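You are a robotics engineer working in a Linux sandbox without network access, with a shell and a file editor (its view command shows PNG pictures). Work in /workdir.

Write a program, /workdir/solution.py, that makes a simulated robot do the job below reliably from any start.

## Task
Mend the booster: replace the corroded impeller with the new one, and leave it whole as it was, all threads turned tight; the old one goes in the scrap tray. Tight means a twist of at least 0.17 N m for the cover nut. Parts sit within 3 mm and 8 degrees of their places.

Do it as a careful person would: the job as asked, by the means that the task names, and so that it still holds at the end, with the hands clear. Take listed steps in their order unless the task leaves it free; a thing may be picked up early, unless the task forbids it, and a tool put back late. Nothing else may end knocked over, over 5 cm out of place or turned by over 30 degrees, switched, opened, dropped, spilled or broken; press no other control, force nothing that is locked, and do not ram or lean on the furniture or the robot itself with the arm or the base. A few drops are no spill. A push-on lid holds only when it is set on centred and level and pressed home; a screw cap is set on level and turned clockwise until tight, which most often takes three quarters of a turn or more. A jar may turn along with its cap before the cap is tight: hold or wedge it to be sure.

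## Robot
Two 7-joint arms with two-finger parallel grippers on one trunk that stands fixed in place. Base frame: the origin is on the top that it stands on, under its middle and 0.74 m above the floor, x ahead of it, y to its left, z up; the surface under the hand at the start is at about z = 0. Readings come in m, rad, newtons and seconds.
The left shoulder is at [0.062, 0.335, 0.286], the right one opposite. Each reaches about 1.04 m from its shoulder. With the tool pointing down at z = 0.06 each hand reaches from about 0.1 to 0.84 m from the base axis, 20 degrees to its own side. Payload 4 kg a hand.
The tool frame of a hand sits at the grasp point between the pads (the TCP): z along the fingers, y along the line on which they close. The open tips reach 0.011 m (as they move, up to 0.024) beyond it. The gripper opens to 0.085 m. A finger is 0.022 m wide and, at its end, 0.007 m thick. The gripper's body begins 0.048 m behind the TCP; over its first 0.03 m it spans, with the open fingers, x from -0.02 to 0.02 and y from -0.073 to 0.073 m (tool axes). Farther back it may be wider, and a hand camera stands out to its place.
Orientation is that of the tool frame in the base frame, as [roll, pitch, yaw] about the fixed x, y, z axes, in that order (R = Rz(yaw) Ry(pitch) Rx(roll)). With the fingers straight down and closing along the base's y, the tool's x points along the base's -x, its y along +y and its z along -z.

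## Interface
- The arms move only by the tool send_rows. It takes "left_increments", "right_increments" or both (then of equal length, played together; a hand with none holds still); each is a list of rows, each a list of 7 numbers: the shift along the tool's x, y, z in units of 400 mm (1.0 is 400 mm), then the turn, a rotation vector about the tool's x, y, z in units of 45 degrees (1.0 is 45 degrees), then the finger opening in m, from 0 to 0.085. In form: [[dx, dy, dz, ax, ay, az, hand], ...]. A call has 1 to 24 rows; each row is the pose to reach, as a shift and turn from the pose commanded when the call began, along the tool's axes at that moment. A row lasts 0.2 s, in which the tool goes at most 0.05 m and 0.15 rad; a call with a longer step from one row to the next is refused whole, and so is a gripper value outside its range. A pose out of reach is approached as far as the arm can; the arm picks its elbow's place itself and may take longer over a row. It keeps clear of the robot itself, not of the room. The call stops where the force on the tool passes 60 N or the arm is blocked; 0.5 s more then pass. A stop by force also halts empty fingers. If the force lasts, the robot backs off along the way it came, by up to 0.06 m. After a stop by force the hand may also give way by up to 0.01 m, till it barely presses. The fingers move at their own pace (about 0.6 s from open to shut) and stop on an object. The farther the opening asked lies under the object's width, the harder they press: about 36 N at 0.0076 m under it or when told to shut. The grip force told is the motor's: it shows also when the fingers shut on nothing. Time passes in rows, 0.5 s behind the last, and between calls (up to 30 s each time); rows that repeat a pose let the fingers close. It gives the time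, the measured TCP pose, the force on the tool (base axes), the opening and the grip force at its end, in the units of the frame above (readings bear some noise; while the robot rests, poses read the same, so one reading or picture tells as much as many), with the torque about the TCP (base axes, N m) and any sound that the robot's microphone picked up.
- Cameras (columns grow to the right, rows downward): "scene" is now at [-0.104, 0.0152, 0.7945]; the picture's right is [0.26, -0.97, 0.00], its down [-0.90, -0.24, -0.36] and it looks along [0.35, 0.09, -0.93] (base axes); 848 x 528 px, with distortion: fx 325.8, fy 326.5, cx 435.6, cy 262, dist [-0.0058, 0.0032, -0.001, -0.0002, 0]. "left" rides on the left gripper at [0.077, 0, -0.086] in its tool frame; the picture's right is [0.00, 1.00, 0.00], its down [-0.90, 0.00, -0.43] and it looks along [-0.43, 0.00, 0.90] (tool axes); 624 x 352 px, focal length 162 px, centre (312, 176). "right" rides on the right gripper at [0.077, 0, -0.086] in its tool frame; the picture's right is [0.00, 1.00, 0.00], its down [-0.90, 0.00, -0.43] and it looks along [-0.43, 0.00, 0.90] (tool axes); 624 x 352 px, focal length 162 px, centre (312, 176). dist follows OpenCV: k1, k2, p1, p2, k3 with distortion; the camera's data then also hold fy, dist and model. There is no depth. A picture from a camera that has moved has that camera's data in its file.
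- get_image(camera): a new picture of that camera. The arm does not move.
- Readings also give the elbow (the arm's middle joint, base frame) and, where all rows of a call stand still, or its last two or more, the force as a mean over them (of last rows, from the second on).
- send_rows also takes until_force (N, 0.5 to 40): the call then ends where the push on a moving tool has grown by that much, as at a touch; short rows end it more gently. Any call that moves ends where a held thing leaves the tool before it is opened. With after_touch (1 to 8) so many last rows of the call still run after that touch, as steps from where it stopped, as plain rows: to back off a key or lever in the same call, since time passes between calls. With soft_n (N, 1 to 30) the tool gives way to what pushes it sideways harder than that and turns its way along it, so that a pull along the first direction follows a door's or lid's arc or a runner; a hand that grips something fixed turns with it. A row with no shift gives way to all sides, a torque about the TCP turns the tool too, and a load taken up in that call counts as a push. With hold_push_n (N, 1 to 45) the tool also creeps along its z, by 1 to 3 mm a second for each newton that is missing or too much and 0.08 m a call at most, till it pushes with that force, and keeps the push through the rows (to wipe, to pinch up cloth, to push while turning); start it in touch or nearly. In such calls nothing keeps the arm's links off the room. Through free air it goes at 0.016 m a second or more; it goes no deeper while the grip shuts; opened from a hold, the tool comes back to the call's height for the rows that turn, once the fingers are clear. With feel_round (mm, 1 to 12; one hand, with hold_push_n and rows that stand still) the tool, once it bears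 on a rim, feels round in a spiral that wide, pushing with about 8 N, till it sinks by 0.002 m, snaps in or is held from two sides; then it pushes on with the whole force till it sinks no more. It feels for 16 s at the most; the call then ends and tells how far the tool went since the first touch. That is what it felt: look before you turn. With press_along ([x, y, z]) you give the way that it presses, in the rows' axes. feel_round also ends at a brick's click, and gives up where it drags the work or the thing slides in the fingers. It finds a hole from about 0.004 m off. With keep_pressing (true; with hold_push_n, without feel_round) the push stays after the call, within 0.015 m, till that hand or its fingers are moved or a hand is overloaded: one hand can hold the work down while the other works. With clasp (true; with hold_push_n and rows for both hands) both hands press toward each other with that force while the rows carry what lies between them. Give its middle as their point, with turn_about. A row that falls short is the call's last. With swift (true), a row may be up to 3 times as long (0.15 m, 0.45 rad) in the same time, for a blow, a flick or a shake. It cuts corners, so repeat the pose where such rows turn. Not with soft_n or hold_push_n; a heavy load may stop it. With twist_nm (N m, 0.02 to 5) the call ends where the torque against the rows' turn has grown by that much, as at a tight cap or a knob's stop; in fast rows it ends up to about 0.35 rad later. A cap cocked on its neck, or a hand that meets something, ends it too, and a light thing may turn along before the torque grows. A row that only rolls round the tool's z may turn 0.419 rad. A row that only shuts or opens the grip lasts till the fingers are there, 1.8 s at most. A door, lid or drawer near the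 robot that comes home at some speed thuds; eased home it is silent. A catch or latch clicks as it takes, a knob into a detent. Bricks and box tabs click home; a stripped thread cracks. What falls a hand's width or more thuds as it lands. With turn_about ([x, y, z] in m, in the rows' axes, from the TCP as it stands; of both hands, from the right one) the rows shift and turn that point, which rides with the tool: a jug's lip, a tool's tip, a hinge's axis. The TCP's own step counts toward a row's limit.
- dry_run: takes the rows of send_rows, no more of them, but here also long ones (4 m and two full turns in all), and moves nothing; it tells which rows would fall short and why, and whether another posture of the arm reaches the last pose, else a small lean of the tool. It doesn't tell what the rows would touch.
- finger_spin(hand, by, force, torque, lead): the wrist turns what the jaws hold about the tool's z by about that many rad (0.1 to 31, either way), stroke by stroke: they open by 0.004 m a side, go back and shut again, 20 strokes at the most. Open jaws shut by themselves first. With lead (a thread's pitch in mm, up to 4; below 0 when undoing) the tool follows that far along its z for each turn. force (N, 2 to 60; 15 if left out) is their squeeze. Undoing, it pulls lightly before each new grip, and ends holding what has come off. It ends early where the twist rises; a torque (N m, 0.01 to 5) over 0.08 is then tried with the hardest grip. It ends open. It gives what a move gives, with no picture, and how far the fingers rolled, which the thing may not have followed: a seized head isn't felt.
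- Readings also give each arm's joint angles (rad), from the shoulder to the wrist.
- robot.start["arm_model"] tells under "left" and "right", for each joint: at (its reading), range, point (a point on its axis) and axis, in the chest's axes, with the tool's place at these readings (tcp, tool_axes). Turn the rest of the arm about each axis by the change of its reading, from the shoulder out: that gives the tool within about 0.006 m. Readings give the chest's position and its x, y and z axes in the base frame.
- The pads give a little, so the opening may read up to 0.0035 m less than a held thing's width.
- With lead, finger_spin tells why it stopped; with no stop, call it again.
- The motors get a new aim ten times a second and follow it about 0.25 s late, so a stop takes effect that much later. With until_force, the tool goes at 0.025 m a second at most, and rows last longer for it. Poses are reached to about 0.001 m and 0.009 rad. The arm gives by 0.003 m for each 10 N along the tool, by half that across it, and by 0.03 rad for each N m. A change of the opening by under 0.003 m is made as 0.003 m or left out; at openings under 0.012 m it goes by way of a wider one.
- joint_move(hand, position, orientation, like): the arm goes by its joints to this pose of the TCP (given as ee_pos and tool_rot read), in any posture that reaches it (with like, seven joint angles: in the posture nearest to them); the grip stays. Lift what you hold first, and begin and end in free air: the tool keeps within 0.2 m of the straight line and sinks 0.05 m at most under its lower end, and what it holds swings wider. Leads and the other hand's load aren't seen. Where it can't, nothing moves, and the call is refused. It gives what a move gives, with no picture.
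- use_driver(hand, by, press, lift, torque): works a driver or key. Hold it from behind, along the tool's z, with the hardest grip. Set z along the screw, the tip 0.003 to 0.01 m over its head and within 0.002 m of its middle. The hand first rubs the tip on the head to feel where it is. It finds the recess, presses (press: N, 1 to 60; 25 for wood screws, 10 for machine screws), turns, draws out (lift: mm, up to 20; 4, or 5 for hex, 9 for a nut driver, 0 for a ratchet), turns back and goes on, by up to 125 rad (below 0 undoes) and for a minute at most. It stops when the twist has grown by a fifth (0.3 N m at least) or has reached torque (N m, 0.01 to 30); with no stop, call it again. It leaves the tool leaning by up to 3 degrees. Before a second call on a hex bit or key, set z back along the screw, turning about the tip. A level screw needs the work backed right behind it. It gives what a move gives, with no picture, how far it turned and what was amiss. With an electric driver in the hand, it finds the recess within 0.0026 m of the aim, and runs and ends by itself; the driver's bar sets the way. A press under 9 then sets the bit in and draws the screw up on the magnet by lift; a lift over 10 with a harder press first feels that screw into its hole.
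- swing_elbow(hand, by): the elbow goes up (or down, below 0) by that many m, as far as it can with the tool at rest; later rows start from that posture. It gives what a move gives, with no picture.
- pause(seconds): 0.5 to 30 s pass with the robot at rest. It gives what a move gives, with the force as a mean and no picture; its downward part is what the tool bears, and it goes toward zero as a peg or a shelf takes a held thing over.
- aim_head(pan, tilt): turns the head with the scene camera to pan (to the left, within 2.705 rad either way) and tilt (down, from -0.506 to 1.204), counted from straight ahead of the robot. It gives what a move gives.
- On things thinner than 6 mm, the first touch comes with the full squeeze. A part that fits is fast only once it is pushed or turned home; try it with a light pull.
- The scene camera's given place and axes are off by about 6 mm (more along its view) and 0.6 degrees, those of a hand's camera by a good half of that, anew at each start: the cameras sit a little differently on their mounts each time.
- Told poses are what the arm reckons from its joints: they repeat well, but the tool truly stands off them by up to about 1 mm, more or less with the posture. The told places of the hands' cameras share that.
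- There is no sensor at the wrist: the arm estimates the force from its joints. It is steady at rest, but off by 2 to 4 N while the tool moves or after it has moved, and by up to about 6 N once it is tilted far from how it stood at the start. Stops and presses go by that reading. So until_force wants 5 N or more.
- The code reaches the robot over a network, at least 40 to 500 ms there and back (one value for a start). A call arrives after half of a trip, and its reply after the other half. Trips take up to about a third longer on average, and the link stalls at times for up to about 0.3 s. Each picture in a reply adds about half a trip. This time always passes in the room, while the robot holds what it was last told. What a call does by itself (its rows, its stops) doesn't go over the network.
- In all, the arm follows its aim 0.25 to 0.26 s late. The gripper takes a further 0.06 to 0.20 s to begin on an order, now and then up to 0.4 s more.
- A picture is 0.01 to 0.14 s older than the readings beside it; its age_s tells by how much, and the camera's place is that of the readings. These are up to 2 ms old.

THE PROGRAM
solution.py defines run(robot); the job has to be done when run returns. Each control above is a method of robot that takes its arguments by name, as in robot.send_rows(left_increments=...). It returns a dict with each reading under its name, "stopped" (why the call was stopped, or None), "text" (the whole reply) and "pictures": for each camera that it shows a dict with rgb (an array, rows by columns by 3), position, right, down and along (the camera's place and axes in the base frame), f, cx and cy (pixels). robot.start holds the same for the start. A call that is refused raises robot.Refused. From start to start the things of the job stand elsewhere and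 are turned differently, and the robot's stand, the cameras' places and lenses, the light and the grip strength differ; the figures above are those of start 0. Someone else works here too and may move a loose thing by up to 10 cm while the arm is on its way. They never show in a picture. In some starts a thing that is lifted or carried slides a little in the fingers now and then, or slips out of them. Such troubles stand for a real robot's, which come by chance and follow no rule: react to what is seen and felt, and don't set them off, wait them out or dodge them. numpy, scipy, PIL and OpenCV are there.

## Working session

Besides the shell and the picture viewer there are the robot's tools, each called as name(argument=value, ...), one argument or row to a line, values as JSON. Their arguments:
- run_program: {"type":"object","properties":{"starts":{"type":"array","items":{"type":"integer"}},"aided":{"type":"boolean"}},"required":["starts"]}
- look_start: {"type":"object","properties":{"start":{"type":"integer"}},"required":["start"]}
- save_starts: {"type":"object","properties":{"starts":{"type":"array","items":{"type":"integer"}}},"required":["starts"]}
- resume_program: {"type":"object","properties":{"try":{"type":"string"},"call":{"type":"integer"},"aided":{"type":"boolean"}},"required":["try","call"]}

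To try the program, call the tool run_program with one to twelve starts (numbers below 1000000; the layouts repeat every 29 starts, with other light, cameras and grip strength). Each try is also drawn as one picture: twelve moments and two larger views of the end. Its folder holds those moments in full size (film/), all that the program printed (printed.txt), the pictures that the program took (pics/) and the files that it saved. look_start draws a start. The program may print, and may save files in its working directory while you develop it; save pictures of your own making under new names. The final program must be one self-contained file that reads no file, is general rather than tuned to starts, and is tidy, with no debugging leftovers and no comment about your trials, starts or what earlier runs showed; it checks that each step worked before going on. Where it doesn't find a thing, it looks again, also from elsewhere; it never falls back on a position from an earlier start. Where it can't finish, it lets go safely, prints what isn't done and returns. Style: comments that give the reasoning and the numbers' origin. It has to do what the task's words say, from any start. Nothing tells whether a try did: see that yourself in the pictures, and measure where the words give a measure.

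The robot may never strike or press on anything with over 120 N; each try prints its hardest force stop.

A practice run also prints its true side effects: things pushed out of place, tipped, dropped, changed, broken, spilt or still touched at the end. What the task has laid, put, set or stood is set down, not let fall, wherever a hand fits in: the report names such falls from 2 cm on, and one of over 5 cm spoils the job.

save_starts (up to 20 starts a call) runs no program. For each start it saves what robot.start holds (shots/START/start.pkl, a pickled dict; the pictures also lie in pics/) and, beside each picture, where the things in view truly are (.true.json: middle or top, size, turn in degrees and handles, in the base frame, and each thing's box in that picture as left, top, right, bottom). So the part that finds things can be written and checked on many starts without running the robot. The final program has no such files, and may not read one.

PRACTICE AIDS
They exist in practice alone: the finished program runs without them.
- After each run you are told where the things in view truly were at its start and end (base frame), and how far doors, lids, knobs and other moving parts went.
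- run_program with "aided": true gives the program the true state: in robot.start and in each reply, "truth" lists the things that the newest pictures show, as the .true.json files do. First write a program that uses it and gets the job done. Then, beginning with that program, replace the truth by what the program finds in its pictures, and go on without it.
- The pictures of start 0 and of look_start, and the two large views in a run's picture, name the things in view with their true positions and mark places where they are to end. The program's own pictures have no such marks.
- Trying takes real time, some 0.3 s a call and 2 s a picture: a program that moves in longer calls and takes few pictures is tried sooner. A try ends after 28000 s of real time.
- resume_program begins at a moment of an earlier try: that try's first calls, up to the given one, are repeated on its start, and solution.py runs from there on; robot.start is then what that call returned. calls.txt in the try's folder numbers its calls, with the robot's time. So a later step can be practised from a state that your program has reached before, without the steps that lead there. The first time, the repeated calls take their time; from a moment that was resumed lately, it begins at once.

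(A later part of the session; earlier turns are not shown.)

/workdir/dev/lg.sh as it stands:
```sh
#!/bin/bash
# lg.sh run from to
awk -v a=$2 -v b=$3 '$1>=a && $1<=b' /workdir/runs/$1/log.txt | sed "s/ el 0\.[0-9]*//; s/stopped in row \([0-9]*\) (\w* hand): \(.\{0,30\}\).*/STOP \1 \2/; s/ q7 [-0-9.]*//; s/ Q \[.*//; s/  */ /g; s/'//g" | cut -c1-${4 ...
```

run_program(
  starts=[94,95,96,97,98,99],
  aided=true,
)

```text
start 94: the program ran to its end; ended at 1973 s after 1012 calls; force stops 0; side effects: none; picture: runs/029_start94/film.png
truly, at the start (base frame, m): new impeller middle [0.298, -0.209, 0.012], turned 95.0 degrees; pump cover middle [0.239, -0.03, 0.166], turned -90.0 degrees; cover nut middle [0.277, -0.077, 0.167], turned -90.0 degrees; cover nut middle [0.277, 0.017, 0.167], turned -90.0 degrees; cover nut middle [0.196, -0.03, 0.167], turned -90.0 degrees; booster scrap top [0.274, 0.115, 0.004], turned 3.0 degrees; thumb nut middle [0.396, -0.342, 0.008], turned -90.0 degrees; thumb nut middle [0.339, -0.342, 0.008], turned -90.0 degrees; thumb nut middle [0.282, -0.342, 0.008], turned -90.0 degrees; thumb nut middle [0.225, -0.342, 0.008], turned -90.0 degrees; green slat middle [0.373, -0.485, 0.033], turned -90.0 degrees; white slat middle [0.415, -0.485, 0.033], turned -90.0 degrees; white slat middle [0.331, -0.485, 0.033], turned -90.0 degrees; leaflet middle [0.482, 0.28, 0.133], turned -86.0 degrees; white slat middle [0.289, -0.485, 0.033], turned -90.0 degrees; green slat middle [0.247, -0.485, 0.033], turned -90.0 degrees
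truly, at the end (base frame, m): new impeller middle [0.25, -0.03, 0.153], turned 89.0 degrees; pump cover middle [0.239, -0.03, 0.166], turned -90.0 degrees; cover nut middle [0.277, -0.077, 0.167], turned 106.0 degrees; cover nut middle [0.277, 0.017, 0.167], turned 133.0 degrees; cover nut middle [0.196, -0.03, 0.167], turned -9.0 degrees; corroded impeller middle [0.273, 0.111, 0.016], turned -85.0 degrees; booster scrap top [0.274, 0.115, 0.004], turned 3.0 degrees; leaflet middle [0.482, 0.28, 0.133], turned -86.0 degrees; white slat middle [0.415, -0.485, 0.033], turned -90.0 degrees; green slat middle [0.373, -0.485, 0.033], turned -90.0 degrees; white slat middle [0.331, -0.485, 0.033], turned -90.0 degrees; white slat middle [0.289, -0.485, 0.033], turned -90.0 degrees; green slat middle [0.247, -0.485, 0.033], turned -90.0 degrees; thumb nut middle [0.396, -0.342, 0.008], turned -90.0 degrees; thumb nut middle [0.339, -0.342, 0.008], turned -90.0 degrees; slat board middle [0.31, -0.485, 0.009], turned -90.0 degrees
191 corroded impeller slipped out of the hand; INJ 231 new impeller slipped out of the hand; INJ 311 cover slipped out of the hand; 391 first nut slipped out of the hand; 437 first nut slipped out of the hand; 481 first nut slipped out of the hand; 565 first nut slipped out of the hand; INJ 742 first nut slipped out of the hand; 832 first nut slipped out of the hand; INJ The booster is mended.
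clock 1972.5

start 95: the program ran to its end; ended at 1468 s after 674 calls; force stops 0; side effects: none; picture: runs/029_start95/film.png
truly, at the start (base frame, m): new impeller middle [0.09, -0.181, 0.012], turned 21.0 degrees; pump cover middle [0.239, -0.13, 0.166], turned -90.0 degrees; cover nut middle [0.277, -0.177, 0.167], turned -90.0 degrees; cover nut middle [0.277, -0.083, 0.167], turned -90.0 degrees; cover nut middle [0.196, -0.13, 0.167], turned -90.0 degrees; booster scrap top [0.26, 0.07, 0.004], turned -90.0 degrees; leaflet middle [0.562, 0.074, 0.133], turned -91.0 degrees; thumb nut middle [0.396, -0.442, 0.008], turned -90.0 degrees; thumb nut middle [0.339, -0.442, 0.008], turned -90.0 degrees; green slat middle [0.373, -0.585, 0.033], turned -90.0 degrees; white slat middle [0.415, -0.585, 0.033], turned -90.0 degrees; white slat middle [0.331, -0.585, 0.033], turned -90.0 degrees; thumb nut middle [0.282, -0.442, 0.008], turned -90.0 degrees; white slat middle [0.289, -0.585, 0.033], turned -90.0 degrees; green slat middle [0.247, -0.585, 0.033], turned -90.0 degrees; thumb nut middle [0.225, -0.442, 0.008], turned -90.0 degrees
truly, at the end (base frame, m): pump cover middle [0.24, -0.129, 0.166], turned -90.0 degrees; cover nut middle [0.277, -0.177, 0.167], turned -172.0 degrees; cover nut middle [0.277, -0.083, 0.167], turned 49.0 degrees; cover nut middle [0.196, -0.13, 0.167], turned -165.0 degrees; corroded impeller middle [0.262, 0.07, 0.016], turned -116.0 degrees; booster scrap top [0.26, 0.07, 0.004], turned -90.0 degrees; thumb nut middle [0.396, -0.442, 0.008], turned -90.0 degrees; thumb nut middle [0.339, -0.442, 0.008], turned -90.0 degrees; green slat middle [0.373, -0.585, 0.033], turned -90.0 degrees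; white slat middle [0.415, -0.585, 0.033], turned -90.0 degrees; white slat middle [0.331, -0.585, 0.033], turned -90.0 degrees; thumb nut middle [0.282, -0.442, 0.008], turned -90.0 degrees; white slat middle [0.289, -0.585, 0.033], turned -90.0 degrees; green slat middle [0.247, -0.585, 0.033], turned -90.0 degrees; thumb nut middle [0.225, -0.442, 0.008], turned -90.0 degrees; slat board middle [0.31, -0.585, 0.009], turned -90.0 degrees
221 new impeller is not between the fingers; INJ 289 new impeller slipped out of the hand; INJ 373 cover slipped out of the hand; INJ 504 second nut slipped out of the hand; The booster is mended.
clock 1468.1

start 96: the program ran to its end; ended at 1332 s after 626 calls; force stops 0; side effects: none; picture: runs/029_start96/film.png
truly, at the start (base frame, m): new impeller middle [0.472, -0.195, 0.012], turned -130.0 degrees; pump cover middle [0.239, -0.13, 0.166], turned -90.0 degrees; cover nut middle [0.277, -0.177, 0.167], turned -90.0 degrees; cover nut middle [0.277, -0.083, 0.167], turned -90.0 degrees; cover nut middle [0.196, -0.13, 0.167], turned -90.0 degrees; booster scrap top [0.26, 0.07, 0.004], turned -90.0 degrees; leaflet middle [0.493, 0.124, 0.133], turned -89.0 degrees; white slat middle [0.415, -0.585, 0.033], turned -90.0 degrees; green slat middle [0.373, -0.585, 0.033], turned -90.0 degrees; thumb nut middle [0.396, -0.442, 0.008], turned -90.0 degrees; white slat middle [0.331, -0.585, 0.033], turned -90.0 degrees; thumb nut middle [0.339, -0.442, 0.008], turned -90.0 degrees; white slat middle [0.289, -0.585, 0.033], turned -90.0 degrees; thumb nut middle [0.282, -0.442, 0.008], turned -90.0 degrees; slat board middle [0.31, -0.585, 0.009], turned -90.0 degrees; green slat middle [0.247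, -0.585, 0.033], turned -90.0 degrees
truly, at the end (base frame, m): new impeller middle [0.25, -0.13, 0.153], turned -90.0 degrees; pump cover middle [0.24, -0.13, 0.166], turned -90.0 degrees; cover nut middle [0.277, -0.177, 0.167], turned 117.0 degrees; cover nut middle [0.277, -0.083, 0.167], turned -139.0 degrees; cover nut middle [0.196, -0.13, 0.167], turned 128.0 degrees; corroded impeller middle [0.262, 0.072, 0.016], turned -116.0 degrees; booster scrap top [0.26, 0.07, 0.004], turned -90.0 degrees; thumb nut middle [0.396, -0.442, 0.008], turned -90.0 degrees; thumb nut middle [0.339, -0.442, 0.008], turned -90.0 degrees; green slat middle [0.373, -0.585, 0.033], turned -90.0 degrees; white slat middle [0.415, -0.585, 0.033], turned -90.0 degrees; white slat middle [0.331, -0.585, 0.033], turned -90.0 degrees; thumb nut middle [0.282, -0.442, 0.008], turned -90.0 degrees; white slat middle [0.289, -0.585, 0.033], turned -90.0 degrees; green slat middle [0.247, -0.585, 0.033], turned -90.0 degrees; thumb nut middle [0.225, -0.442, 0.008], turned -90.0 degrees
INJ 219 new impeller slipped out of the hand; INJ 305 cover slipped out of the hand; INJ INJ 491 third nut slipped out of the hand; The booster is mended.
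clock 1331.7

start 97: the program ran to its end; ended at 1664 s after 906 calls; force stops 0; side effects: none; picture: runs/029_start97/film.png
truly, at the start (base frame, m): new impeller middle [0.432, -0.153, 0.012], turned 108.0 degrees; pump cover middle [0.239, -0.03, 0.166], turned -90.0 degrees; cover nut middle [0.277, -0.077, 0.167], turned -90.0 degrees; cover nut middle [0.277, 0.017, 0.167], turned -90.0 degrees; cover nut middle [0.196, -0.03, 0.167], turned -90.0 degrees; booster scrap top [0.26, 0.17, 0.004], turned -90.0 degrees; leaflet middle [0.464, 0.202, 0.133], turned -100.0 degrees; scrap tray middle [0.26, 0.17, 0.014], turned -90.0 degrees
truly, at the end (base frame, m): new impeller middle [0.25, -0.03, 0.153], turned 180.0 degrees; pump cover middle [0.241, -0.03, 0.166], turned -90.0 degrees; cover nut middle [0.277, -0.077, 0.167], turned 82.0 degrees; cover nut middle [0.277, 0.017, 0.167], turned 11.0 degrees; cover nut middle [0.196, -0.03, 0.167], turned -44.0 degrees; corroded impeller middle [0.261, 0.169, 0.016], turned -112.0 degrees; booster scrap top [0.26, 0.17, 0.004], turned -90.0 degrees; green slat middle [0.373, -0.485, 0.033], turned -90.0 degrees; white slat middle [0.415, -0.485, 0.033], turned -90.0 degrees; white slat middle [0.331, -0.485, 0.033], turned -90.0 degrees; white slat middle [0.289, -0.485, 0.033], turned -90.0 degrees; leaflet middle [0.464, 0.202, 0.133], turned -100.0 degrees; green slat middle [0.247, -0.485, 0.033], turned -90.0 degrees; thumb nut middle [0.396, -0.342, 0.008], turned -90.0 degrees; slat board middle [0.31, -0.485, 0.009], turned -90.0 degrees; thumb nut middle [0.339, -0.342, 0.008], turned -90.0 degrees
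INJ 251 new impeller slipped out of the hand; 314 new impeller slid in the fingers; 316 new impeller slipped out of the hand; 361 new impeller slipped out of the hand; INJ 473 cover slipped out of the hand; 537 cover slid in the fingers; 603 first nut slipped out of the hand; 655 first nut slipped out of the hand; INJ INJ INJ The booster is mended.
clock 1663.8

start 98: the program ran to its end; ended at 1788 s after 937 calls; force stops 0; side effects: booster scrap was pushed out of place; picture: runs/029_start98/film.png
truly, at the start (base frame, m): new impeller middle [0.391, -0.173, 0.012], turned -16.0 degrees; pump cover middle [0.239, -0.03, 0.166], turned -90.0 degrees; cover nut middle [0.277, -0.077, 0.167], turned -90.0 degrees; cover nut middle [0.277, 0.017, 0.167], turned -90.0 degrees; cover nut middle [0.196, -0.03, 0.167], turned -90.0 degrees; booster scrap top [0.26, 0.17, 0.004], turned -90.0 degrees; leaflet middle [0.442, 0.221, 0.133], turned -88.0 degrees; thumb nut middle [0.396, -0.342, 0.008], turned -90.0 degrees; thumb nut middle [0.339, -0.342, 0.008], turned -90.0 degrees; thumb nut middle [0.282, -0.342, 0.008], turned -90.0 degrees; thumb nut middle [0.225, -0.342, 0.008], turned -90.0 degrees; green slat middle [0.373, -0.485, 0.033], turned -90.0 degrees; white slat middle [0.415, -0.485, 0.033], turned -90.0 degrees; white slat middle [0.331, -0.485, 0.033], turned -90.0 degrees; white slat middle [0.289, -0.485, 0.033], turned -90.0 degrees; green slat middle [0.247, -0.485, 0.033], turned -90.0 degrees
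truly, at the end (base frame, m): pump cover middle [0.255, -0.02, 0.166], turned 150.0 degrees; cover nut middle [0.277, -0.077, 0.167], turned 129.0 degrees; cover nut middle [0.277, 0.017, 0.167], turned 126.0 degrees; cover nut middle [0.196, -0.03, 0.167], turned 149.0 degrees; corroded impeller middle [0.256, 0.119, 0.016], turned -162.0 degrees; booster scrap top [0.233, 0.114, 0.004], turned -90.0 degrees; green slat middle [0.373, -0.485, 0.033], turned -90.0 degrees; white slat middle [0.415, -0.485, 0.033], turned -90.0 degrees; white slat middle [0.331, -0.485, 0.033], turned -90.0 degrees; leaflet middle [0.472, 0.238, 0.133], turned -79.0 degrees; white slat middle [0.289, -0.485, 0.033], turned -90.0 degrees; green slat middle [0.247, -0.485, 0.033], turned -90.0 degrees; thumb nut middle [0.396, -0.342, 0.008], turned -90.0 degrees; slat board middle [0.31, -0.485, 0.009], turned -90.0 degrees; thumb nut middle [0.339, -0.342, 0.008], turned -90.0 degrees; white slat middle [0.205, -0.485, 0.033], turned -90.0 degrees
202 corroded impeller slipped out of the hand; 244 corroded impeller is not between the fingers; 287 corroded impeller is not between the fingers; 330 corroded impeller is not between the fingers; 372 corroded impeller is not between the fingers; 412 corroded impeller is not between the fingers; 457 corroded impeller slipped out of the hand; INJ 532 new impeller slipped out of the hand; INJ 614 cover slipped out of the hand; 677 cover slipped out of the hand; INJ INJ The booster is mended.
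clock 1788.3

start 99: the program ran to its end; ended at 1587 s after 751 calls; force stops 0; side effects: none; picture: runs/029_start99/film.png
truly, at the start (base frame, m): new impeller middle [0.122, -0.147, 0.012], turned 91.0 degrees; pump cover middle [0.239, -0.03, 0.166], turned -90.0 degrees; cover nut middle [0.277, -0.077, 0.167], turned -90.0 degrees; cover nut middle [0.277, 0.017, 0.167], turned -90.0 degrees; cover nut middle [0.196, -0.03, 0.167], turned -90.0 degrees; booster scrap top [0.26, 0.17, 0.004], turned -90.0 degrees; thumb nut middle [0.396, -0.342, 0.008], turned -90.0 degrees; thumb nut middle [0.339, -0.342, 0.008], turned -90.0 degrees; leaflet middle [0.522, 0.24, 0.133], turned -104.0 degrees; thumb nut middle [0.282, -0.342, 0.008], turned -90.0 degrees; thumb nut middle [0.225, -0.342, 0.008], turned -90.0 degrees; white slat middle [0.415, -0.485, 0.033], turned -90.0 degrees; green slat middle [0.373, -0.485, 0.033], turned -90.0 degrees; scrap tray middle [0.26, 0.17, 0.014], turned -90.0 degrees; white slat middle [0.331, -0.485, 0.033], turned -90.0 degrees; white slat middle [0.289, -0.485, 0.033], turned -90.0 degrees
truly, at the end (base frame, m): new impeller middle [0.25, -0.03, 0.153], turned -2.0 degrees; pump cover middle [0.239, -0.03, 0.166], turned -91.0 degrees; cover nut middle [0.277, -0.077, 0.167], turned 109.0 degrees; cover nut middle [0.277, 0.017, 0.167], turned 116.0 degrees; cover nut middle [0.196, -0.03, 0.167], turned -176.0 degrees; corroded impeller middle [0.261, 0.171, 0.016], turned -111.0 degrees; booster scrap top [0.26, 0.17, 0.004], turned -90.0 degrees; green slat middle [0.373, -0.485, 0.033], turned -90.0 degrees; white slat middle [0.415, -0.485, 0.033], turned -90.0 degrees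; white slat middle [0.331, -0.485, 0.033], turned -90.0 degrees; white slat middle [0.289, -0.485, 0.033], turned -90.0 degrees; leaflet middle [0.522, 0.24, 0.133], turned -104.0 degrees; green slat middle [0.247, -0.485, 0.033], turned -90.0 degrees; thumb nut middle [0.396, -0.342, 0.008], turned -90.0 degrees; slat board middle [0.31, -0.485, 0.009], turned -90.0 degrees; thumb nut middle [0.339, -0.342, 0.008], turned -90.0 degrees
183 cover slipped out of the hand; INJ 281 new impeller slipped out of the hand; 295 new impeller slipped out of the hand; INJ 409 cover slipped out of the hand; 470 cover slipped out of the hand; 558 cover slid in the fingers; The booster is mended.
clock 1586.6
```

```bash
cd /workdir; dev/lg.sh 029_start98 190 246 210 | grep -v " pic \|> plan_grasp\|> study\|< study" | grep -v "w 0.08[0-9]* 0\.[0-9] $"; dev/lg.sh 029_start98 246 500 210 | grep "fit_lie\|> grip\|!!\|STOP\|spot_again T\|spot_again F"
```

```text
 190 439.3 go r 13 [ 0.5906 -0.0881 0.043 ] h0.433 F [-0.3, -1.9, -2.4] Tz 0.15 w 0.034 38.7 {until_force: 6} STOP 13 the force on the tool changed 
 191 440.4 go r 1 [ 0.5908 -0.0881 0.0433] h0.433 F [0.3, -2.4, -0.6] Tz 0.15 w 0.0484 0.1 
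 192 441.6 go r 3 [ 0.5903 -0.0889 0.1028] h0.433 F [-1.2, -2.7, 0.9] Tz 0.01 w 0.0484 0.0 
 192 441.6 < set_down True 
 192 441.6 > scrap_old
 193 446.5 go r 21 [ 0.2505 -0.0288 0.2122] h1.565 F [0.2, -2.6, 0.8] Tz 0.02 w 0.0352 0.1 
 195 446.5 measure corroded impeller c=0.78 d [-0.21 0.38] dyaw -1.0 <corroded impeller [ 0.25 -0.0295 0.153 ] 359.0> TRUE d=[0. 0.5 0. ] yaw -90.0 tilt 0
 195 446.5 > grip <corroded impeller [ 0.2503 -0.0299 0.153 ] 360.0> ([ 0.25 -0.03 0.177] h1.57 l0.00) 0.021
 196 448.8 go r 1 [ 0.251 -0.0296 0.2125] h1.573 F [0.3, -1.8, 0.4] Tz -0.06 w 0.0352 0.1 
 197 449.7 go r 1 [ 0.2499 -0.0298 0.2124] h1.573 F [-0.7, -0.3, 0.9] Tz -0.03 w 0.0352 0.1 
 198 452.1 go r 9 [ 0.25 -0.0297 0.1768] h1.573 F [-1.1, -1.8, 0.8] Tz -0.09 w 0.0352 0.0 {until_force: 10}
 199 453.4 go r 1 [ 0.2502 -0.0298 0.1768] h1.573 F [-0.4, -3.0, 0.3] Tz -0.02 w 0.0212 38.7 
 200 455.2 go r 6 [ 0.2497 -0.0303 0.2066] h1.573 F [-1.1, -2.3, -1.7] Tz -0.04 w 0.0212 38.7 
 200 455.2 > lay_in_tray
 202 457.9 go r 13 [0.2555 0.1124 0.2343] h1.253 F [-0.5, -1.5, -1.1] Tz 0.05 w 0.0 28.5 heard: thud STOP 10 the held thing left the tool; 
 202 457.9 !! lay_in_tray Astray the corroded impeller slipped out of the hand
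 202 457.9 > back_off
 203 459.0 go r 1 [0.2551 0.1124 0.2345] h1.255 F [-1.6, -1.1, 0.5] Tz 0.05 w 0.014 0.0 
 203 459.0 > park
 204 463.9 go r 21 [ 0.4142 -0.3784 0.4266] h-0.115 F [1.3, -0.8, 1.0] Tz 0.12 w 0.014 0.0 
 205 465.0 go r 2 [ 0.3856 -0.433 0.4257] h-0.299 F [-0.9, -1.8, -0.4] Tz 0.08 w 0.014 0.1 
 206 469.2 go r 0 [ 0.3858 -0.4331 0.4259] h-0.293 F [0.4, -2.8, -0.9] Tz 0.06 w 0.014 0.0 {jm: 1}
 206 469.2 > retrieve <corroded impeller [0.2555 0.1125 0.0115] 341.6>
 206 469.2 > fell_back <corroded impeller [0.2555 0.1125 0.0115] 341.6>
 206 469.2 < fell_back False 
 206 469.2 > search <corroded impeller [0.2555 0.1125 0.0115] 341.6>
 236 510.1 fit_lie 4 (<corroded impeller [0.2551 0.21 0.015 ] 39.5 axis [-0.08 0.14 -0.99]>,1.018) base 0.0020 TRUE d=[-0.9 2. -1. ] yaw 101.0 tilt 180 3.3s
 236 510.1 < search True 
 237 510.1 < plan_grasp (([0.256 0.209 0.041] h2.08 l0.00),0.057) 
 238 519.8 go r 21 [0.2535 0.2092 0.2531] h1.560 F [-2.0, -0.6, -0.1] Tz 0.08 w 0.0768 0.1 
 239 522.4 go r 9 [0.2563 0.2092 0.1017] h2.070 F [-2.0, -2.8, -0.9] Tz 0.02 w 0.0768 0.1 
 239 522.4 > grip <corroded impeller [0.2551 0.21 0.015 ] 309.5 axis [-0.08 0.14 -0.99]> ([0.256 0.209 0.041] h2.08 l0.00) 0.057
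 240 523.2 go r 1 [0.2547 0.2085 0.1017] h2.079 F [-2.1, -1.7, 1.4] Tz 0.11 w 0.0768 0.1 
 241 524.0 go r 1 [0.2565 0.2091 0.1021] h2.070 F [-1.4, -3.0, -0.4] Tz 0.03 w 0.0768 0.1 
 242 524.8 go r 1 [0.2549 0.2089 0.101 ] h2.079 F [-1.0, -1.7, -0.1] Tz -0.05 w 0.0768 0.1 
 243 528.4 go r 15 [0.2551 0.2089 0.0418] h2.079 F [-0.5, -2.8, 1.6] Tz 0.07 w 0.0768 0.3 {until_force: 10}
 244 530.0 go r 1 [0.2589 0.2137 0.0515] h2.079 F [1.5, -0.4, 12.9] Tz 0.04 w 0.0 28.5 
 244 530.0 !! grip Astray the corroded impeller is not between the fingers
 244 530.0 > back_off
 245 531.5 go r 1 [0.2585 0.2137 0.0518] h2.079 F [-1.5, -3.2, 0.9] Tz 0.14 w 0.014 0.0 
 245 531.5 > park
 246 536.3 go r 21 [ 0.4547 -0.1892 0.4222] h0.698 F [-1.1, -0.2, 1.5] Tz 0.11 w 0.014 0.0 
 279 580.7 fit_lie 4 (<corroded impeller [0.236 0.1956 0.0149] 25.8 axis [-0.07 0.12 -0.99]>,1.058) base 0.0020 TRUE d=[-1. 1.6 -1.1] yaw 118.0 tilt 180 3.4s
 282 592.5 > grip <corroded impeller [0.236 0.1956 0.0149] 295.8 axis [-0.07 0.12 -0.99]> ([0.237 0.195 0.041] h2.11 l0.00) 0.057
 287 600.5 !! grip Astray the corroded impeller is not between the fingers
 322 651.2 fit_lie 4 (<corroded impeller [0.2561 0.2025 0.0148] -33.7 axis [-0.18 0.06 -0.98]>,0.928) base 0.0016 TRUE d=[-1.9 0.5 -1.2] yaw 106.0 tilt 180 3.2s
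 327 663.9 > grip <corroded impeller [0.2561 0.2025 0.0148] 326.3 axis [-0.18 0.06 -0.98]> ([0.258 0.202 0.041] h2.57 l0.00) 0.057
 330 669.8 !! grip Astray the corroded impeller is not between the fingers
 367 722.1 fit_lie 4 (<corroded impeller [0.2444 0.1834 0.0196] 22.5 axis [-0.12 -0.05 -0.99]>,0.953) base 0.0068 TRUE d=[-1.6 -0.6 3.6] yaw 106.0 tilt 180 6.8s
 369 733.3 > grip <corroded impeller [0.2444 0.1834 0.0196] 292.5 axis [-0.12 -0.05 -0.99]> ([0.249 0.185 0.046] h-2.78 l0.20) 0.057
 372 739.6 !! grip Astray the corroded impeller is not between the fingers
 407 795.2 fit_lie 4 (<corroded impeller [0.2449 0.1569 0.0196] -34.9 axis [-0.12 0.05 -0.99]>,0.993) base 0.0069 TRUE d=[-1.1 -0.1 3.6] yaw 153.0 tilt 180 5.1s
 409 804.4 > grip <corroded impeller [0.2449 0.1569 0.0196] 325.1 axis [-0.12 0.05 -0.99]> ([0.249 0.157 0.046] h-3.05 l0.20) 0.057
 412 810.3 !! grip Astray the corroded impeller is not between the fingers
 446 861.8 fit_lie 3 (<corroded impeller [0.2492 0.1221 0.0211] 58.2 axis [-0.24 -0.79 -0.56]>,0.642) base 0.0000 TRUE d=[ 0.2 -2.9 1.1] yaw 162.0 tilt 139 2.8s
 451 870.2 > grip <corroded impeller [0.2492 0.1221 0.0211] 328.2 axis [-0.24 -0.79 -0.56]> ([0.251 0.128 0.044] h-1.86 l0.00) 0.057
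 457 879.1 go l 21 [0.2522 0.1285 0.0912] h-1.862 F [3.2, 0.0, -0.9] Tz -0.15 w 0.0 30.7 STOP 3 the held thing left the tool; 
 457 879.1 !! set_down Astray the corroded impeller slipped out of the hand
 494 931.1 fit_lie 4 (<corroded impeller [0.2388 0.1247 0.0202] -34.0 axis [ 0.42 -0.68 -0.61]>,0.881) base 0.0003 TRUE d=[ 0.8 -1.3 0.2] yaw 136.0 tilt 138 4.0s
 497 943.5 > grip <corroded impeller [0.2388 0.1247 0.0202] 326.0 axis [ 0.42 -0.68 -0.61]> ([0.235 0.13 0.044] h2.13 l0.00) 0.057
```

View /workdir/runs/029_start98/film.png

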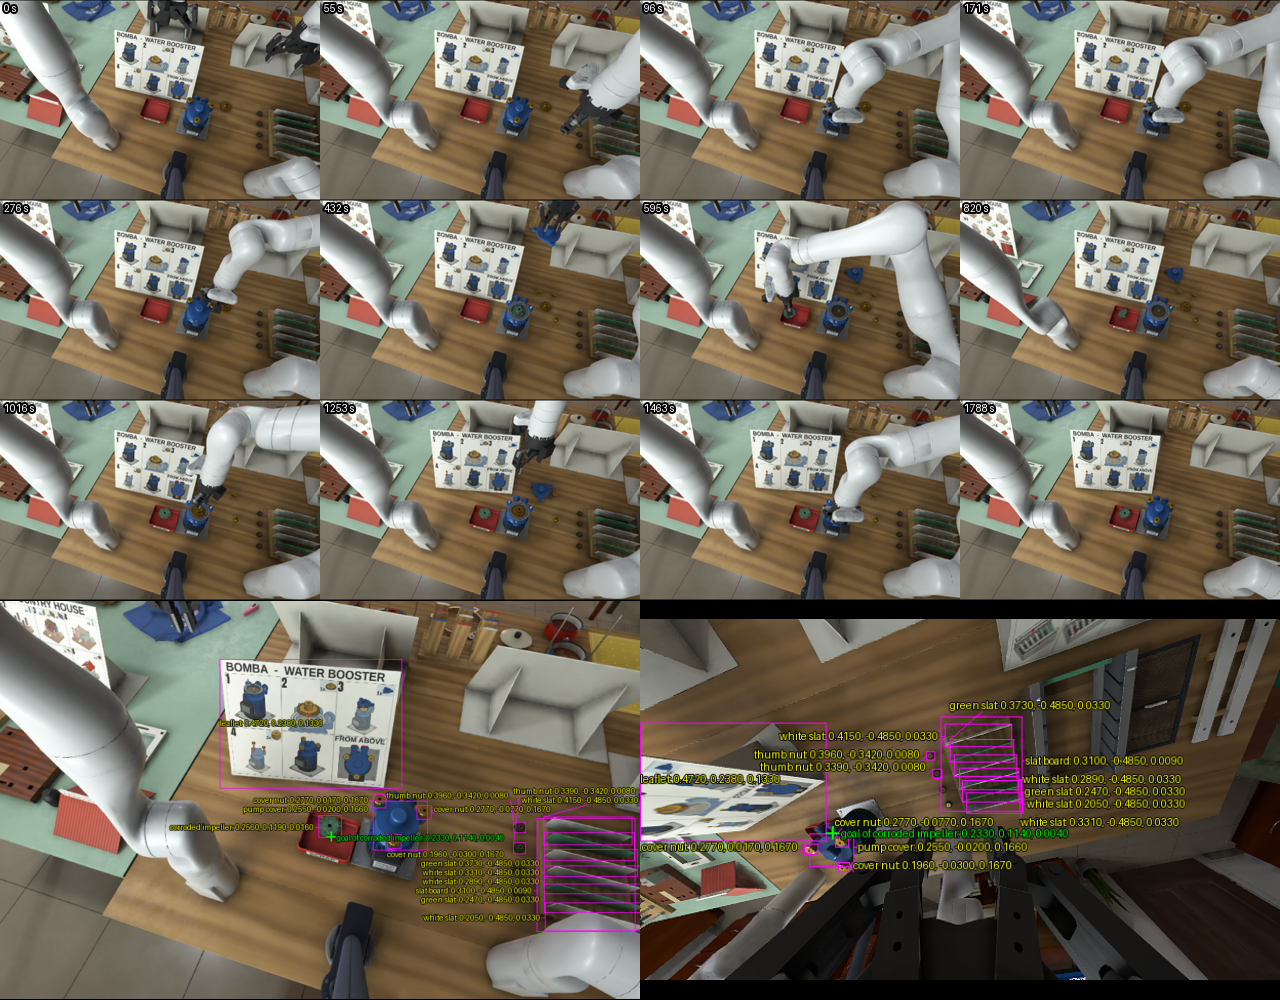

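```bash
cd /workdir && python3 - <<'E'
import pickle,numpy as np
T=pickle.load(open('runs/029_start98/truths.pkl','rb'));last={}
for n,ts in T:
    for t in ts or []:
        if t['name'] in('leaflet','scrap tray','booster scrap'):
            c=t.get('centre') or t.get('top');k=(tuple(np.round(c,3)),t['yaw'])
            if last.get(t['name'])!=k: print(n,t['name'],k,t.get('size'));last[t['name']]=k
E
cp solution.py dev/keep.py; echo "def run(robot):
    robot.pause(seconds=2)" > solution.py
```

```text
9 booster scrap ((np.float64(0.26), np.float64(0.17), np.float64(0.004)), -90.0) [0.124, 0.104]
9 scrap tray ((np.float64(0.26), np.float64(0.17), np.float64(0.014)), -90.0) [0.13, 0.11, 0.028]
9 leaflet ((np.float64(0.442), np.float64(0.221), np.float64(0.133)), -88.0) [0.42, 0.193, 0.265]
211 booster scrap ((np.float64(0.26), np.float64(0.176), np.float64(0.004)), -90.0) [0.124, 0.104]
211 scrap tray ((np.float64(0.26), np.float64(0.176), np.float64(0.014)), -90.0) [0.13, 0.11, 0.028]
254 booster scrap ((np.float64(0.233), np.float64(0.162), np.float64(0.004)), -88.0) [0.124, 0.104]
254 scrap tray ((np.float64(0.233), np.float64(0.162), np.float64(0.014)), -88.0) [0.13, 0.11, 0.028]
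297 booster scrap ((np.float64(0.235), np.float64(0.167), np.float64(0.004)), -89.0) [0.124, 0.104]
297 scrap tray ((np.float64(0.235), np.float64(0.167), np.float64(0.014)), -89.0) [0.13, 0.11, 0.028]
341 booster scrap ((np.float64(0.224), np.float64(0.151), np.float64(0.004)), -89.0) [0.124, 0.104]
341 scrap tray ((np.float64(0.224), np.float64(0.151), np.float64(0.014)), -89.0) [0.13, 0.11, 0.028]
381 booster scrap ((np.float64(0.232), np.float64(0.129), np.float64(0.004)), -88.0) [0.124, 0.104]
381 scrap tray ((np.float64(0.232), np.float64(0.129), np.float64(0.014)), -88.0) [0.13, 0.11, 0.028]
421 booster scrap ((np.float64(0.231), np.float64(0.114), np.float64(0.004)), -89.0) [0.124, 0.104]
421 scrap tray ((np.float64(0.231), np.float64(0.114), np.float64(0.014)), -89.0) [0.13, 0.11, 0.028]
469 booster scrap ((np.float64(0.231), np.float64(0.114), np.float64(0.004)), -90.0) [0.124, 0.104]
469 scrap tray ((np.float64(0.231), np.float64(0.114), np.float64(0.014)), -90.0) [0.13, 0.11, 0.028]
519 booster scrap ((np.float64(0.233), np.float64(0.114), np.float64(0.004)), -90.0) [0.124, 0.104]
519 scrap tray ((np.float64(0.233), np.float64(0.114), np.float64(0.014)), -90.0) [0.13, 0.11, 0.028]
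604 leaflet ((np.float64(0.776), np.float64(-0.375), np.float64(0.133)), 90.0) [0.42, 0.193, 0.265]
604 leaflet ((np.float64(0.442), np.float64(0.221), np.float64(0.133)), -88.0) [0.42, 0.193, 0.265]
604 leaflet ((np.float64(0.831), np.float64(0.245), np.float64(0.133)), 90.0) [0.42, 0.193, 0.265]
609 leaflet ((np.float64(0.442), np.float64(0.221), np.float64(0.133)), -88.0) [0.42, 0.193, 0.265]
609 leaflet ((np.float64(0.776), np.float64(-0.375), np.float64(0.133)), 90.0) [0.42, 0.193, 0.265]
609 leaflet ((np.float64(0.831), np.float64(0.245), np.float64(0.133)), 90.0) [0.42, 0.193, 0.265]
613 leaflet ((np.float64(0.442), np.float64(0.221), np.float64(0.133)), -88.0) [0.42, 0.193, 0.265]
638 leaflet ((np.float64(0.776), np.float64(-0.375), np.float64(0.133)), 90.0) [0.42, 0.193, 0.265]
638 leaflet ((np.float64(0.442), np.float64(0.221), np.float64(0.133)), -88.0) [0.42, 0.193, 0.265]
650 leaflet ((np.float64(0.776), np.float64(-0.375), np.float64(0.133)), 90.0) [0.42, 0.193, 0.265]
654 leaflet ((np.float64(0.442), np.float64(0.221), np.float64(0.133)), -88.0) [0.42, 0.193, 0.265]
654 leaflet ((np.float64(0.776), np.float64(-0.375), np.float64(0.133)), 90.0) [0.42, 0.193, 0.265]
654 leaflet ((np.float64(0.831), np.float64(0.245), np.float64(0.133)), 90.0) [0.42, 0.193, 0.265]
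658 leaflet ((np.float64(0.442), np.float64(0.221), np.float64(0.133)), -88.0) [0.42, 0.193, 0.265]
658 leaflet ((np.float64(0.776), np.float64(-0.375), np.float64(0.133)), 90.0) [0.42, 0.193, 0.265]
658 leaflet ((np.float64(0.831), np.float64(0.245), np.float64(0.133)), 90.0) [0.42, 0.193, 0.265]
662 leaflet ((np.float64(0.776), np.float64(-0.375), np.float64(0.133)), 90.0) [0.42, 0.193, 0.265]
662 leaflet ((np.float64(0.442), np.float64(0.221), np.float64(0.133)), -88.0) [0.42, 0.193, 0.265]
662 leaflet ((np.float64(0.831), np.float64(0.245), np.float64(0.133)), 90.0) [0.42, 0.193, 0.265]
668 leaflet ((np.float64(0.776), np.float64(-0.375), np.float64(0.133)), 90.0) [0.42, 0.193, 0.265]
668 leaflet ((np.float64(0.442), np.float64(0.221), np.float64(0.133)), -88.0) [0.42, 0.193, 0.265]
668 leaflet ((np.float64(0.831), np.float64(0.245), np.float64(0.133)), 90.0) [0.42, 0.193, 0.265]
675 leaflet ((np.float64(0.776), np.float64(-0.375), np.float64(0.133)), 90.0) [0.42, 0.193, 0.265]
675 leaflet ((np.float64(0.442), np.float64(0.221), np.float64(0.133)), -88.0) [0.42, 0.193, 0.265]
675 leaflet ((np.float64(0.831), np.float64(0.245), np.float64(0.133)), 90.0) [0.42, 0.193, 0.265]
685 leaflet ((np.float64(0.472), np.float64(0.238), np.float64(0.133)), -79.0) [0.42, 0.193, 0.265]
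703 leaflet ((np.float64(0.776), np.float64(-0.375), np.float64(0.133)), 90.0) [0.42, 0.193, 0.265]
731 leaflet ((np.float64(0.472), np.float64(0.238), np.float64(0.133)), -79.0) [0.42, 0.193, 0.265]
739 leaflet ((np.float64(0.776), np.float64(-0.375), np.float64(0.133)), 90.0) [0.42, 0.193, 0.265]
739 leaflet ((np.float64(0.472), np.float64(0.238), np.float64(0.133)), -79.0) [0.42, 0.193, 0.265]
748 leaflet ((np.float64(0.776), np.float64(-0.375), np.float64(0.133)), 90.0) [0.42, 0.193, 0.265]
775 leaflet ((np.float64(0.472), np.float64(0.238), np.float64(0.133)), -79.0) [0.42, 0.193, 0.265]
789 leaflet ((np.float64(0.776), np.float64(-0.375), np.float64(0.133)), 90.0) [0.42, 0.193, 0.265]
800 leaflet ((np.float64(0.472), np.float64(0.238), np.float64(0.133)), -79.0) [0.42, 0.193, 0.265]
```

resume_program(
  try="029_start98",
  call=206,
)

```text
start 98: the program ran to its end; ended at 472 s after 1 calls; force stops 0; side effects: none; picture: runs/030_start98/film.png
truly, at the start (base frame, m): new impeller middle [0.391, -0.173, 0.012], turned -16.0 degrees; pump cover middle [0.239, -0.03, 0.166], turned -90.0 degrees; cover nut middle [0.277, -0.077, 0.167], turned -90.0 degrees; cover nut middle [0.277, 0.017, 0.167], turned -90.0 degrees; cover nut middle [0.196, -0.03, 0.167], turned -90.0 degrees; booster scrap top [0.26, 0.17, 0.004], turned -90.0 degrees; leaflet middle [0.442, 0.221, 0.133], turned -88.0 degrees; thumb nut middle [0.396, -0.342, 0.008], turned -90.0 degrees; thumb nut middle [0.339, -0.342, 0.008], turned -90.0 degrees; thumb nut middle [0.282, -0.342, 0.008], turned -90.0 degrees; thumb nut middle [0.225, -0.342, 0.008], turned -90.0 degrees; green slat middle [0.373, -0.485, 0.033], turned -90.0 degrees; white slat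 middle [0.415, -0.485, 0.033], turned -90.0 degrees; white slat middle [0.331, -0.485, 0.033], turned -90.0 degrees; white slat middle [0.289, -0.485, 0.033], turned -90.0 degrees; green slat middle [0.247, -0.485, 0.033], turned -90.0 degrees
truly, at the end (base frame, m): new impeller middle [0.391, -0.173, 0.012], turned -16.0 degrees; pump cover middle [0.581, -0.093, 0.016], turned -65.0 degrees; cover nut middle [0.33, -0.229, 0.009], turned -7.0 degrees; cover nut middle [0.471, -0.209, 0.009], turned -17.0 degrees; cover nut middle [0.471, -0.129, 0.009], turned -27.0 degrees; corroded impeller middle [0.256, 0.208, 0.016], turned 101.0 degrees; booster scrap top [0.26, 0.176, 0.004], turned -90.0 degrees; green slat middle [0.373, -0.485, 0.033], turned -90.0 degrees; white slat middle [0.415, -0.485, 0.033], turned -90.0 degrees; white slat middle [0.331, -0.485, 0.033], turned -90.0 degrees; leaflet middle [0.442, 0.221, 0.133], turned -88.0 degrees; white slat middle [0.289, -0.485, 0.033], turned -90.0 degrees; green slat middle [0.247, -0.485, 0.033], turned -90.0 degrees; thumb nut middle [0.396, -0.342, 0.008], turned -90.0 degrees; slat board middle [0.31, -0.485, 0.009], turned -90.0 degrees; thumb nut middle [0.339, -0.342, 0.008], turned -90.0 degrees
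```

```bash
cd /workdir && cp dev/keep.py solution.py; dev/lg.sh 029_start98 668 712 200 | grep -v " pic \|> plan_grasp\|> study\|< study" | grep -v "w 0.08[0-9]* 0\.[0-9] $"; grep -h "< set_down True" -B3 runs/02[5689]*/log.txt | grep "w 0.03[2-5].*until" | awk '{print $6,$7,$8}' | tr -d '[' | head -40 | awk '{printf "(%s %s) ",$1,$2}'
```

```text
 668 1223.7 > spot_again <cover [ 0.5897 -0.09 0.0155] 205.0> ..
 668 1223.7 < spot_again True <cover [ 0.5934 -0.0886 0.0155] 205.0>TRUE d=[ 3.7 0.9 -0.5] yaw -65.0 tilt 0
 668 1223.7 measure cover c=0.54 d [-3.77 -1.33] dyaw -0.2 <cover [ 0.5896 -0.0899 0.0155] 204.7> TRUE d=[-0.1 -0.5 -0.5] yaw -65.0 tilt 0
 668 1223.7 > grip <cover [ 0.5896 -0.0899 0.0155] 204.7> ([ 0.59 -0.09 0.043] h0.43 l0.00) 0.032
 669 1225.9 go r 1 [ 0.5901 -0.0901 0.1035] h0.435 F [-1.3, -2.9, -0.6] Tz -0.1 w 0.0564 0.0 
 670 1226.7 go r 1 [ 0.589 -0.0905 0.1033] h0.426 F [0.1, -2.5, -1.5] Tz -0.14 w 0.0564 0.1 
 671 1227.5 go r 1 [ 0.5901 -0.0897 0.1041] h0.435 F [0.7, -4.5, -1.1] Tz -0.1 w 0.0564 0.1 
 672 1231.4 go r 16 [ 0.5901 -0.0894 0.043 ] h0.435 F [-0.7, -3.9, -0.1] Tz 0.05 w 0.0564 0.1 {until_force: 10}
 673 1232.4 go r 1 [ 0.5899 -0.0895 0.0428] h0.436 F [-1.3, -4.2, -0.7] Tz 0.0 w 0.034 39.3 
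 673 1232.4 > see_in_hand 0.004 inf
 675 1232.4 measure cover c=0.80 d [0.17 0.2 ] dyaw 0.0 <cover [ 0.5897 -0.0895 0.0155] 204.7> TRUE d=[-0. 0. -0.5] yaw -65.0 tilt 0
 675 1232.4 < see_in_hand <cover [ 0.5897 -0.0895 0.0155] 204.7> 
 676 1238.7 go r 21 [ 0.4232 -0.0251 0.343 ] h0.236 F [-0.8, -3.1, -3.5] Tz 0.09 w 0.034 39.1 
 677 1240.1 go r 15 [ 0.3347 -0.0167 0.3426] h0.115 F [-1.4, -3.0, 1.2] Tz 0.02 w 0.0 31.2 heard: thud, thud STOP 5 the held thing left the tool; 
 677 1240.1 !! fit Astray the cover slipped out of the hand
 677 1240.1 > back_off
 678 1241.1 go r 1 [ 0.3348 -0.0168 0.3426] h0.115 F [0.7, -3.4, -1.0] Tz 0.07 w 0.014 0.2 
 678 1241.1 > park
 679 1244.7 go r 14 [ 0.3853 -0.4341 0.4258] h-0.295 F [0.1, -2.8, 1.5] Tz -0.09 w 0.014 0.0 
 680 1246.0 go r 0 [ 0.3856 -0.4331 0.4261] h-0.295 F [-0.5, -2.5, 0.4] Tz -0.01 w 0.014 0.1 {jm: 1}
 680 1246.0 > retrieve <cover [ 0.3346 -0.0167 0.0155] 186.4>
 680 1246.0 > fell_back <cover [ 0.3346 -0.0167 0.0155] 186.4>
 680 1246.0 < fell_back False 
 680 1246.0 > search <cover [ 0.3346 -0.0167 0.0155] 186.4>
 711 1285.3 fit_lie 4 (<cover [ 0.4753 -0.1329 0.0276] 64.3 axis [-0.19 0.21 0.96]>,0.821) base 0.0000 TRUE d=[-0.2 0.8 1.6] yaw 155.0 tilt 16 11.1s
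 711 1285.3 < search True 
 712 1285.3 dry right hand would fall short: row 14, 15, 16, 17, 18, 19 (row 14: joint 7 at its end (1 is at the shoulder); short by 0.0 m and 0.942 rad; another posture of the arm reaches the last po
(0.4813 -0.4194) (0.4605 -0.3203) (0.4596 -0.22) (0.4001 -0.2806) (0.5713 -0.2213) (0.4708 -0.2298) (0.4706 -0.2302) (0.4708 -0.2807) (0.5299 -0.1495) (0.55 0.3895) (0.5309 -0.268) (0.5495 -0.1702) (0.5908 -0.0897) (0.5693 -0.0702) (0.4952 -0.2528) (0.5502 -0.2305) (0.6309 -0.1698) (0.5695 -0.2108) (0.411 -0.4399) (0.4809 -0.4208) (0.5711 -0.0513) (0.5705 -0.05) (0.4908 -0.2908) (0.4897 -0.2895) (0.5699 -0.2901) (0.5499 -0.2085) (0.5305 -0.2683) (0.5299 -0.2705) (0.61 -0.0882) (0.5906 -0.0881) (0.5899 -0.0901) (0.5135 -0.3326) (0.5704 -0.1082) (0.569 -0.1494) (0.5098 -0.2492) (0.5503 -0.2101) 
```

```bash
cd /workdir && cat dev/t20.py; cat dev/data.py | head -40; cat dev/t17.py
```

```text
from t17 import *
import time
def plate(run):
    for n,T in pickle.load(open('/workdir/runs/%s/truths.pkl'%run,'rb')):
        for t in T:
            if t['name']=='leaflet' and t['centre'][0]<0.6 and t['centre'][1]>-0.2: return t
rows=[[],[]]
for run,upto in [a.split(':') for a in sys.argv[1:]]:
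    axis,V=replay(run,int(upto));t=plate(run)
    for row,VV in zip(rows,([v for c,v in V if c=='survey'],[v for c,v in V])):
        b=Bench(axis,0.0,[np.array([.062,.335,.286]),np.array([.062,-.335,.286])],[]);b.carve(VV);t0=time.time();b.carve([]);dt=time.time()-t0;h=heights(b)
        im=cv2.applyColorMap(cv2.resize((h[::-1,::-1][10:110,25:110]/0.3*255).astype(np.uint8),None,fx=3,fy=3,interpolation=0),cv2.COLORMAP_JET)
        a=np.radians(t['yaw']);P=[np.array(t['centre'])+sx*t['size'][0]/2*toward(a)+sy*t['size'][1]/2*toward(a+np.pi/2) for sx,sy in((1,1),(1,-1),(-1,-1),(-1,1))]
        px=[((140.5-(p[1]-b.cells[0,0,1])/.01-25)*3,(140.5-(p[0]-b.cells[0,0,0])/.01-10)*3) for p in P]
        cv2.polylines(im,[np.array(px,np.int32)],True,(255,255,255),1);row.append(im)
print(dt);cv2.imwrite('/workdir/v/a.png',np.vstack([np.hstack(r) for r in rows]))
import pickle,json,glob,os,numpy as np,cv2
def starts():
    return sorted(int(os.path.basename(d)) for d in glob.glob('/workdir/shots/*'))
def start(s): return pickle.load(open(f'/workdir/shots/{s}/start.pkl','rb'))
def truth(s):
    th={}
    for k in (s,s%29,s%29+29):
        for c in ['scene','left','right']:
            f=f'/workdir/shots/{k}/pics/000_{c}.true.json'
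            if os.path.exists(f):
                for t in json.load(open(f))['things']:
                    th[(t['name'],tuple(t.get('centre',t.get('top'))))]=t
    return list(th.values())
def named(T,n): return [t for t in T if t['name']==n]
def pic(run,n):
    f=sorted(glob.glob(f'/workdir/runs/{run}/pics/{n:03d}_*.png'))[0]
    d=json.load(open(f[:-3]+'json'));d={k:(np.array(v) if isinstance(v,list) else v) for k,v in d.items()}
    d['rgb']=cv2.imread(f)[:,:,::-1].copy();return d
def rundir(run):
    return glob.glob(f'/workdir/runs/{run}')[0]
def picmap(run):
    d=rundir(run)
    calls=[int(l.split()[0]) for l in open(d+'/log.txt') if ' pic ' in l]
    files=[f for f in sorted(glob.glob(d+'/pics/*.png'),key=lambda f:int(os.path.basename(f).split('_')[0])) if not os.path.basename(f).startswith('000')]
    return dict(zip(calls,files))
def cpic(run,call):
    f=picmap(run)[call]
    d=json.load(open(f[:-3]+'json'));d={k:(np.array(v) if isinstance(v,list) else v) for k,v in d.items()}
    d['rgb']=cv2.imread(f)[:,:,::-1].copy();return d
def mount(run):
    import re
    for l in open(rundir(run)+'/log.txt'):
        if 'calibrate' in l:
            a=re.findall(r'array\(\[([^\]]*)\]',l);return np.array([float(x) for x in a[1].split(',')])
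from lie import *
import re
def replay(run,upto):
    L=open('/workdir/runs/%s/log.txt'%run).read().split('\n');w={'left':.085,'right':.085};pics=[];ctx=[];cal=None
    for l in L:
        m=re.match(r'\s*(\d+)\s+[\d.]+ ( *)(.*)',l)
        if not m: continue
        n,d,t=int(m[1]),len(m[2]),m[3]
        if n>upto: break
        if t.startswith('> '): ctx=ctx[:d]+[t.split()[1]]
        else: ctx=ctx[:d]
        if t.startswith('go '): w['left' if t[3]=='l' else 'right']=float(re.search(r' w (\S+)',t)[1])
        if t.startswith('calibrate'):
            a=re.findall(r'array\(\[(.*?)\]\)',t);cal=[np.array(eval(x)) for x in a]
        if t.startswith('pic') and ctx and ctx[-1] in('survey','search') and 'scene' not in t: pics.append((n,t.split()[1],w[t.split()[1]],ctx[-1]))
    side=pics[0][1]
    return cal[0],[(c,View(cpic(run,n),cal[1] if s==side else np.zeros(6),ww)) for n,s,ww,c in pics]
def heights(b): return (b.gap<0).sum(axis=2)*b.CELL
if __name__=='__main__':
    ims=[]
    for run,upto in [a.split(':') for a in sys.argv[1:]]:
        axis,V=replay(run,int(upto));b=Bench(axis,0.0,[np.array([.062,.335,.286]),np.array([.062,-.335,.286])],[])
        b.carve([v for c,v in V if c=='survey']);h0=heights(b)
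        for c,v in V:
            if c!='survey': b.carve([v])
        col=[cv2.applyColorMap(cv2.resize((h[::-1,::-1]/0.3*255).astype(np.uint8),None,fx=3,fy=3,interpolation=0),cv2.COLORMAP_JET) for h in (h0,heights(b))]
        ims.append(np.vstack(col));print(run,len(V))
    cv2.imwrite('/workdir/v/a.png',np.hstack(ims))
```

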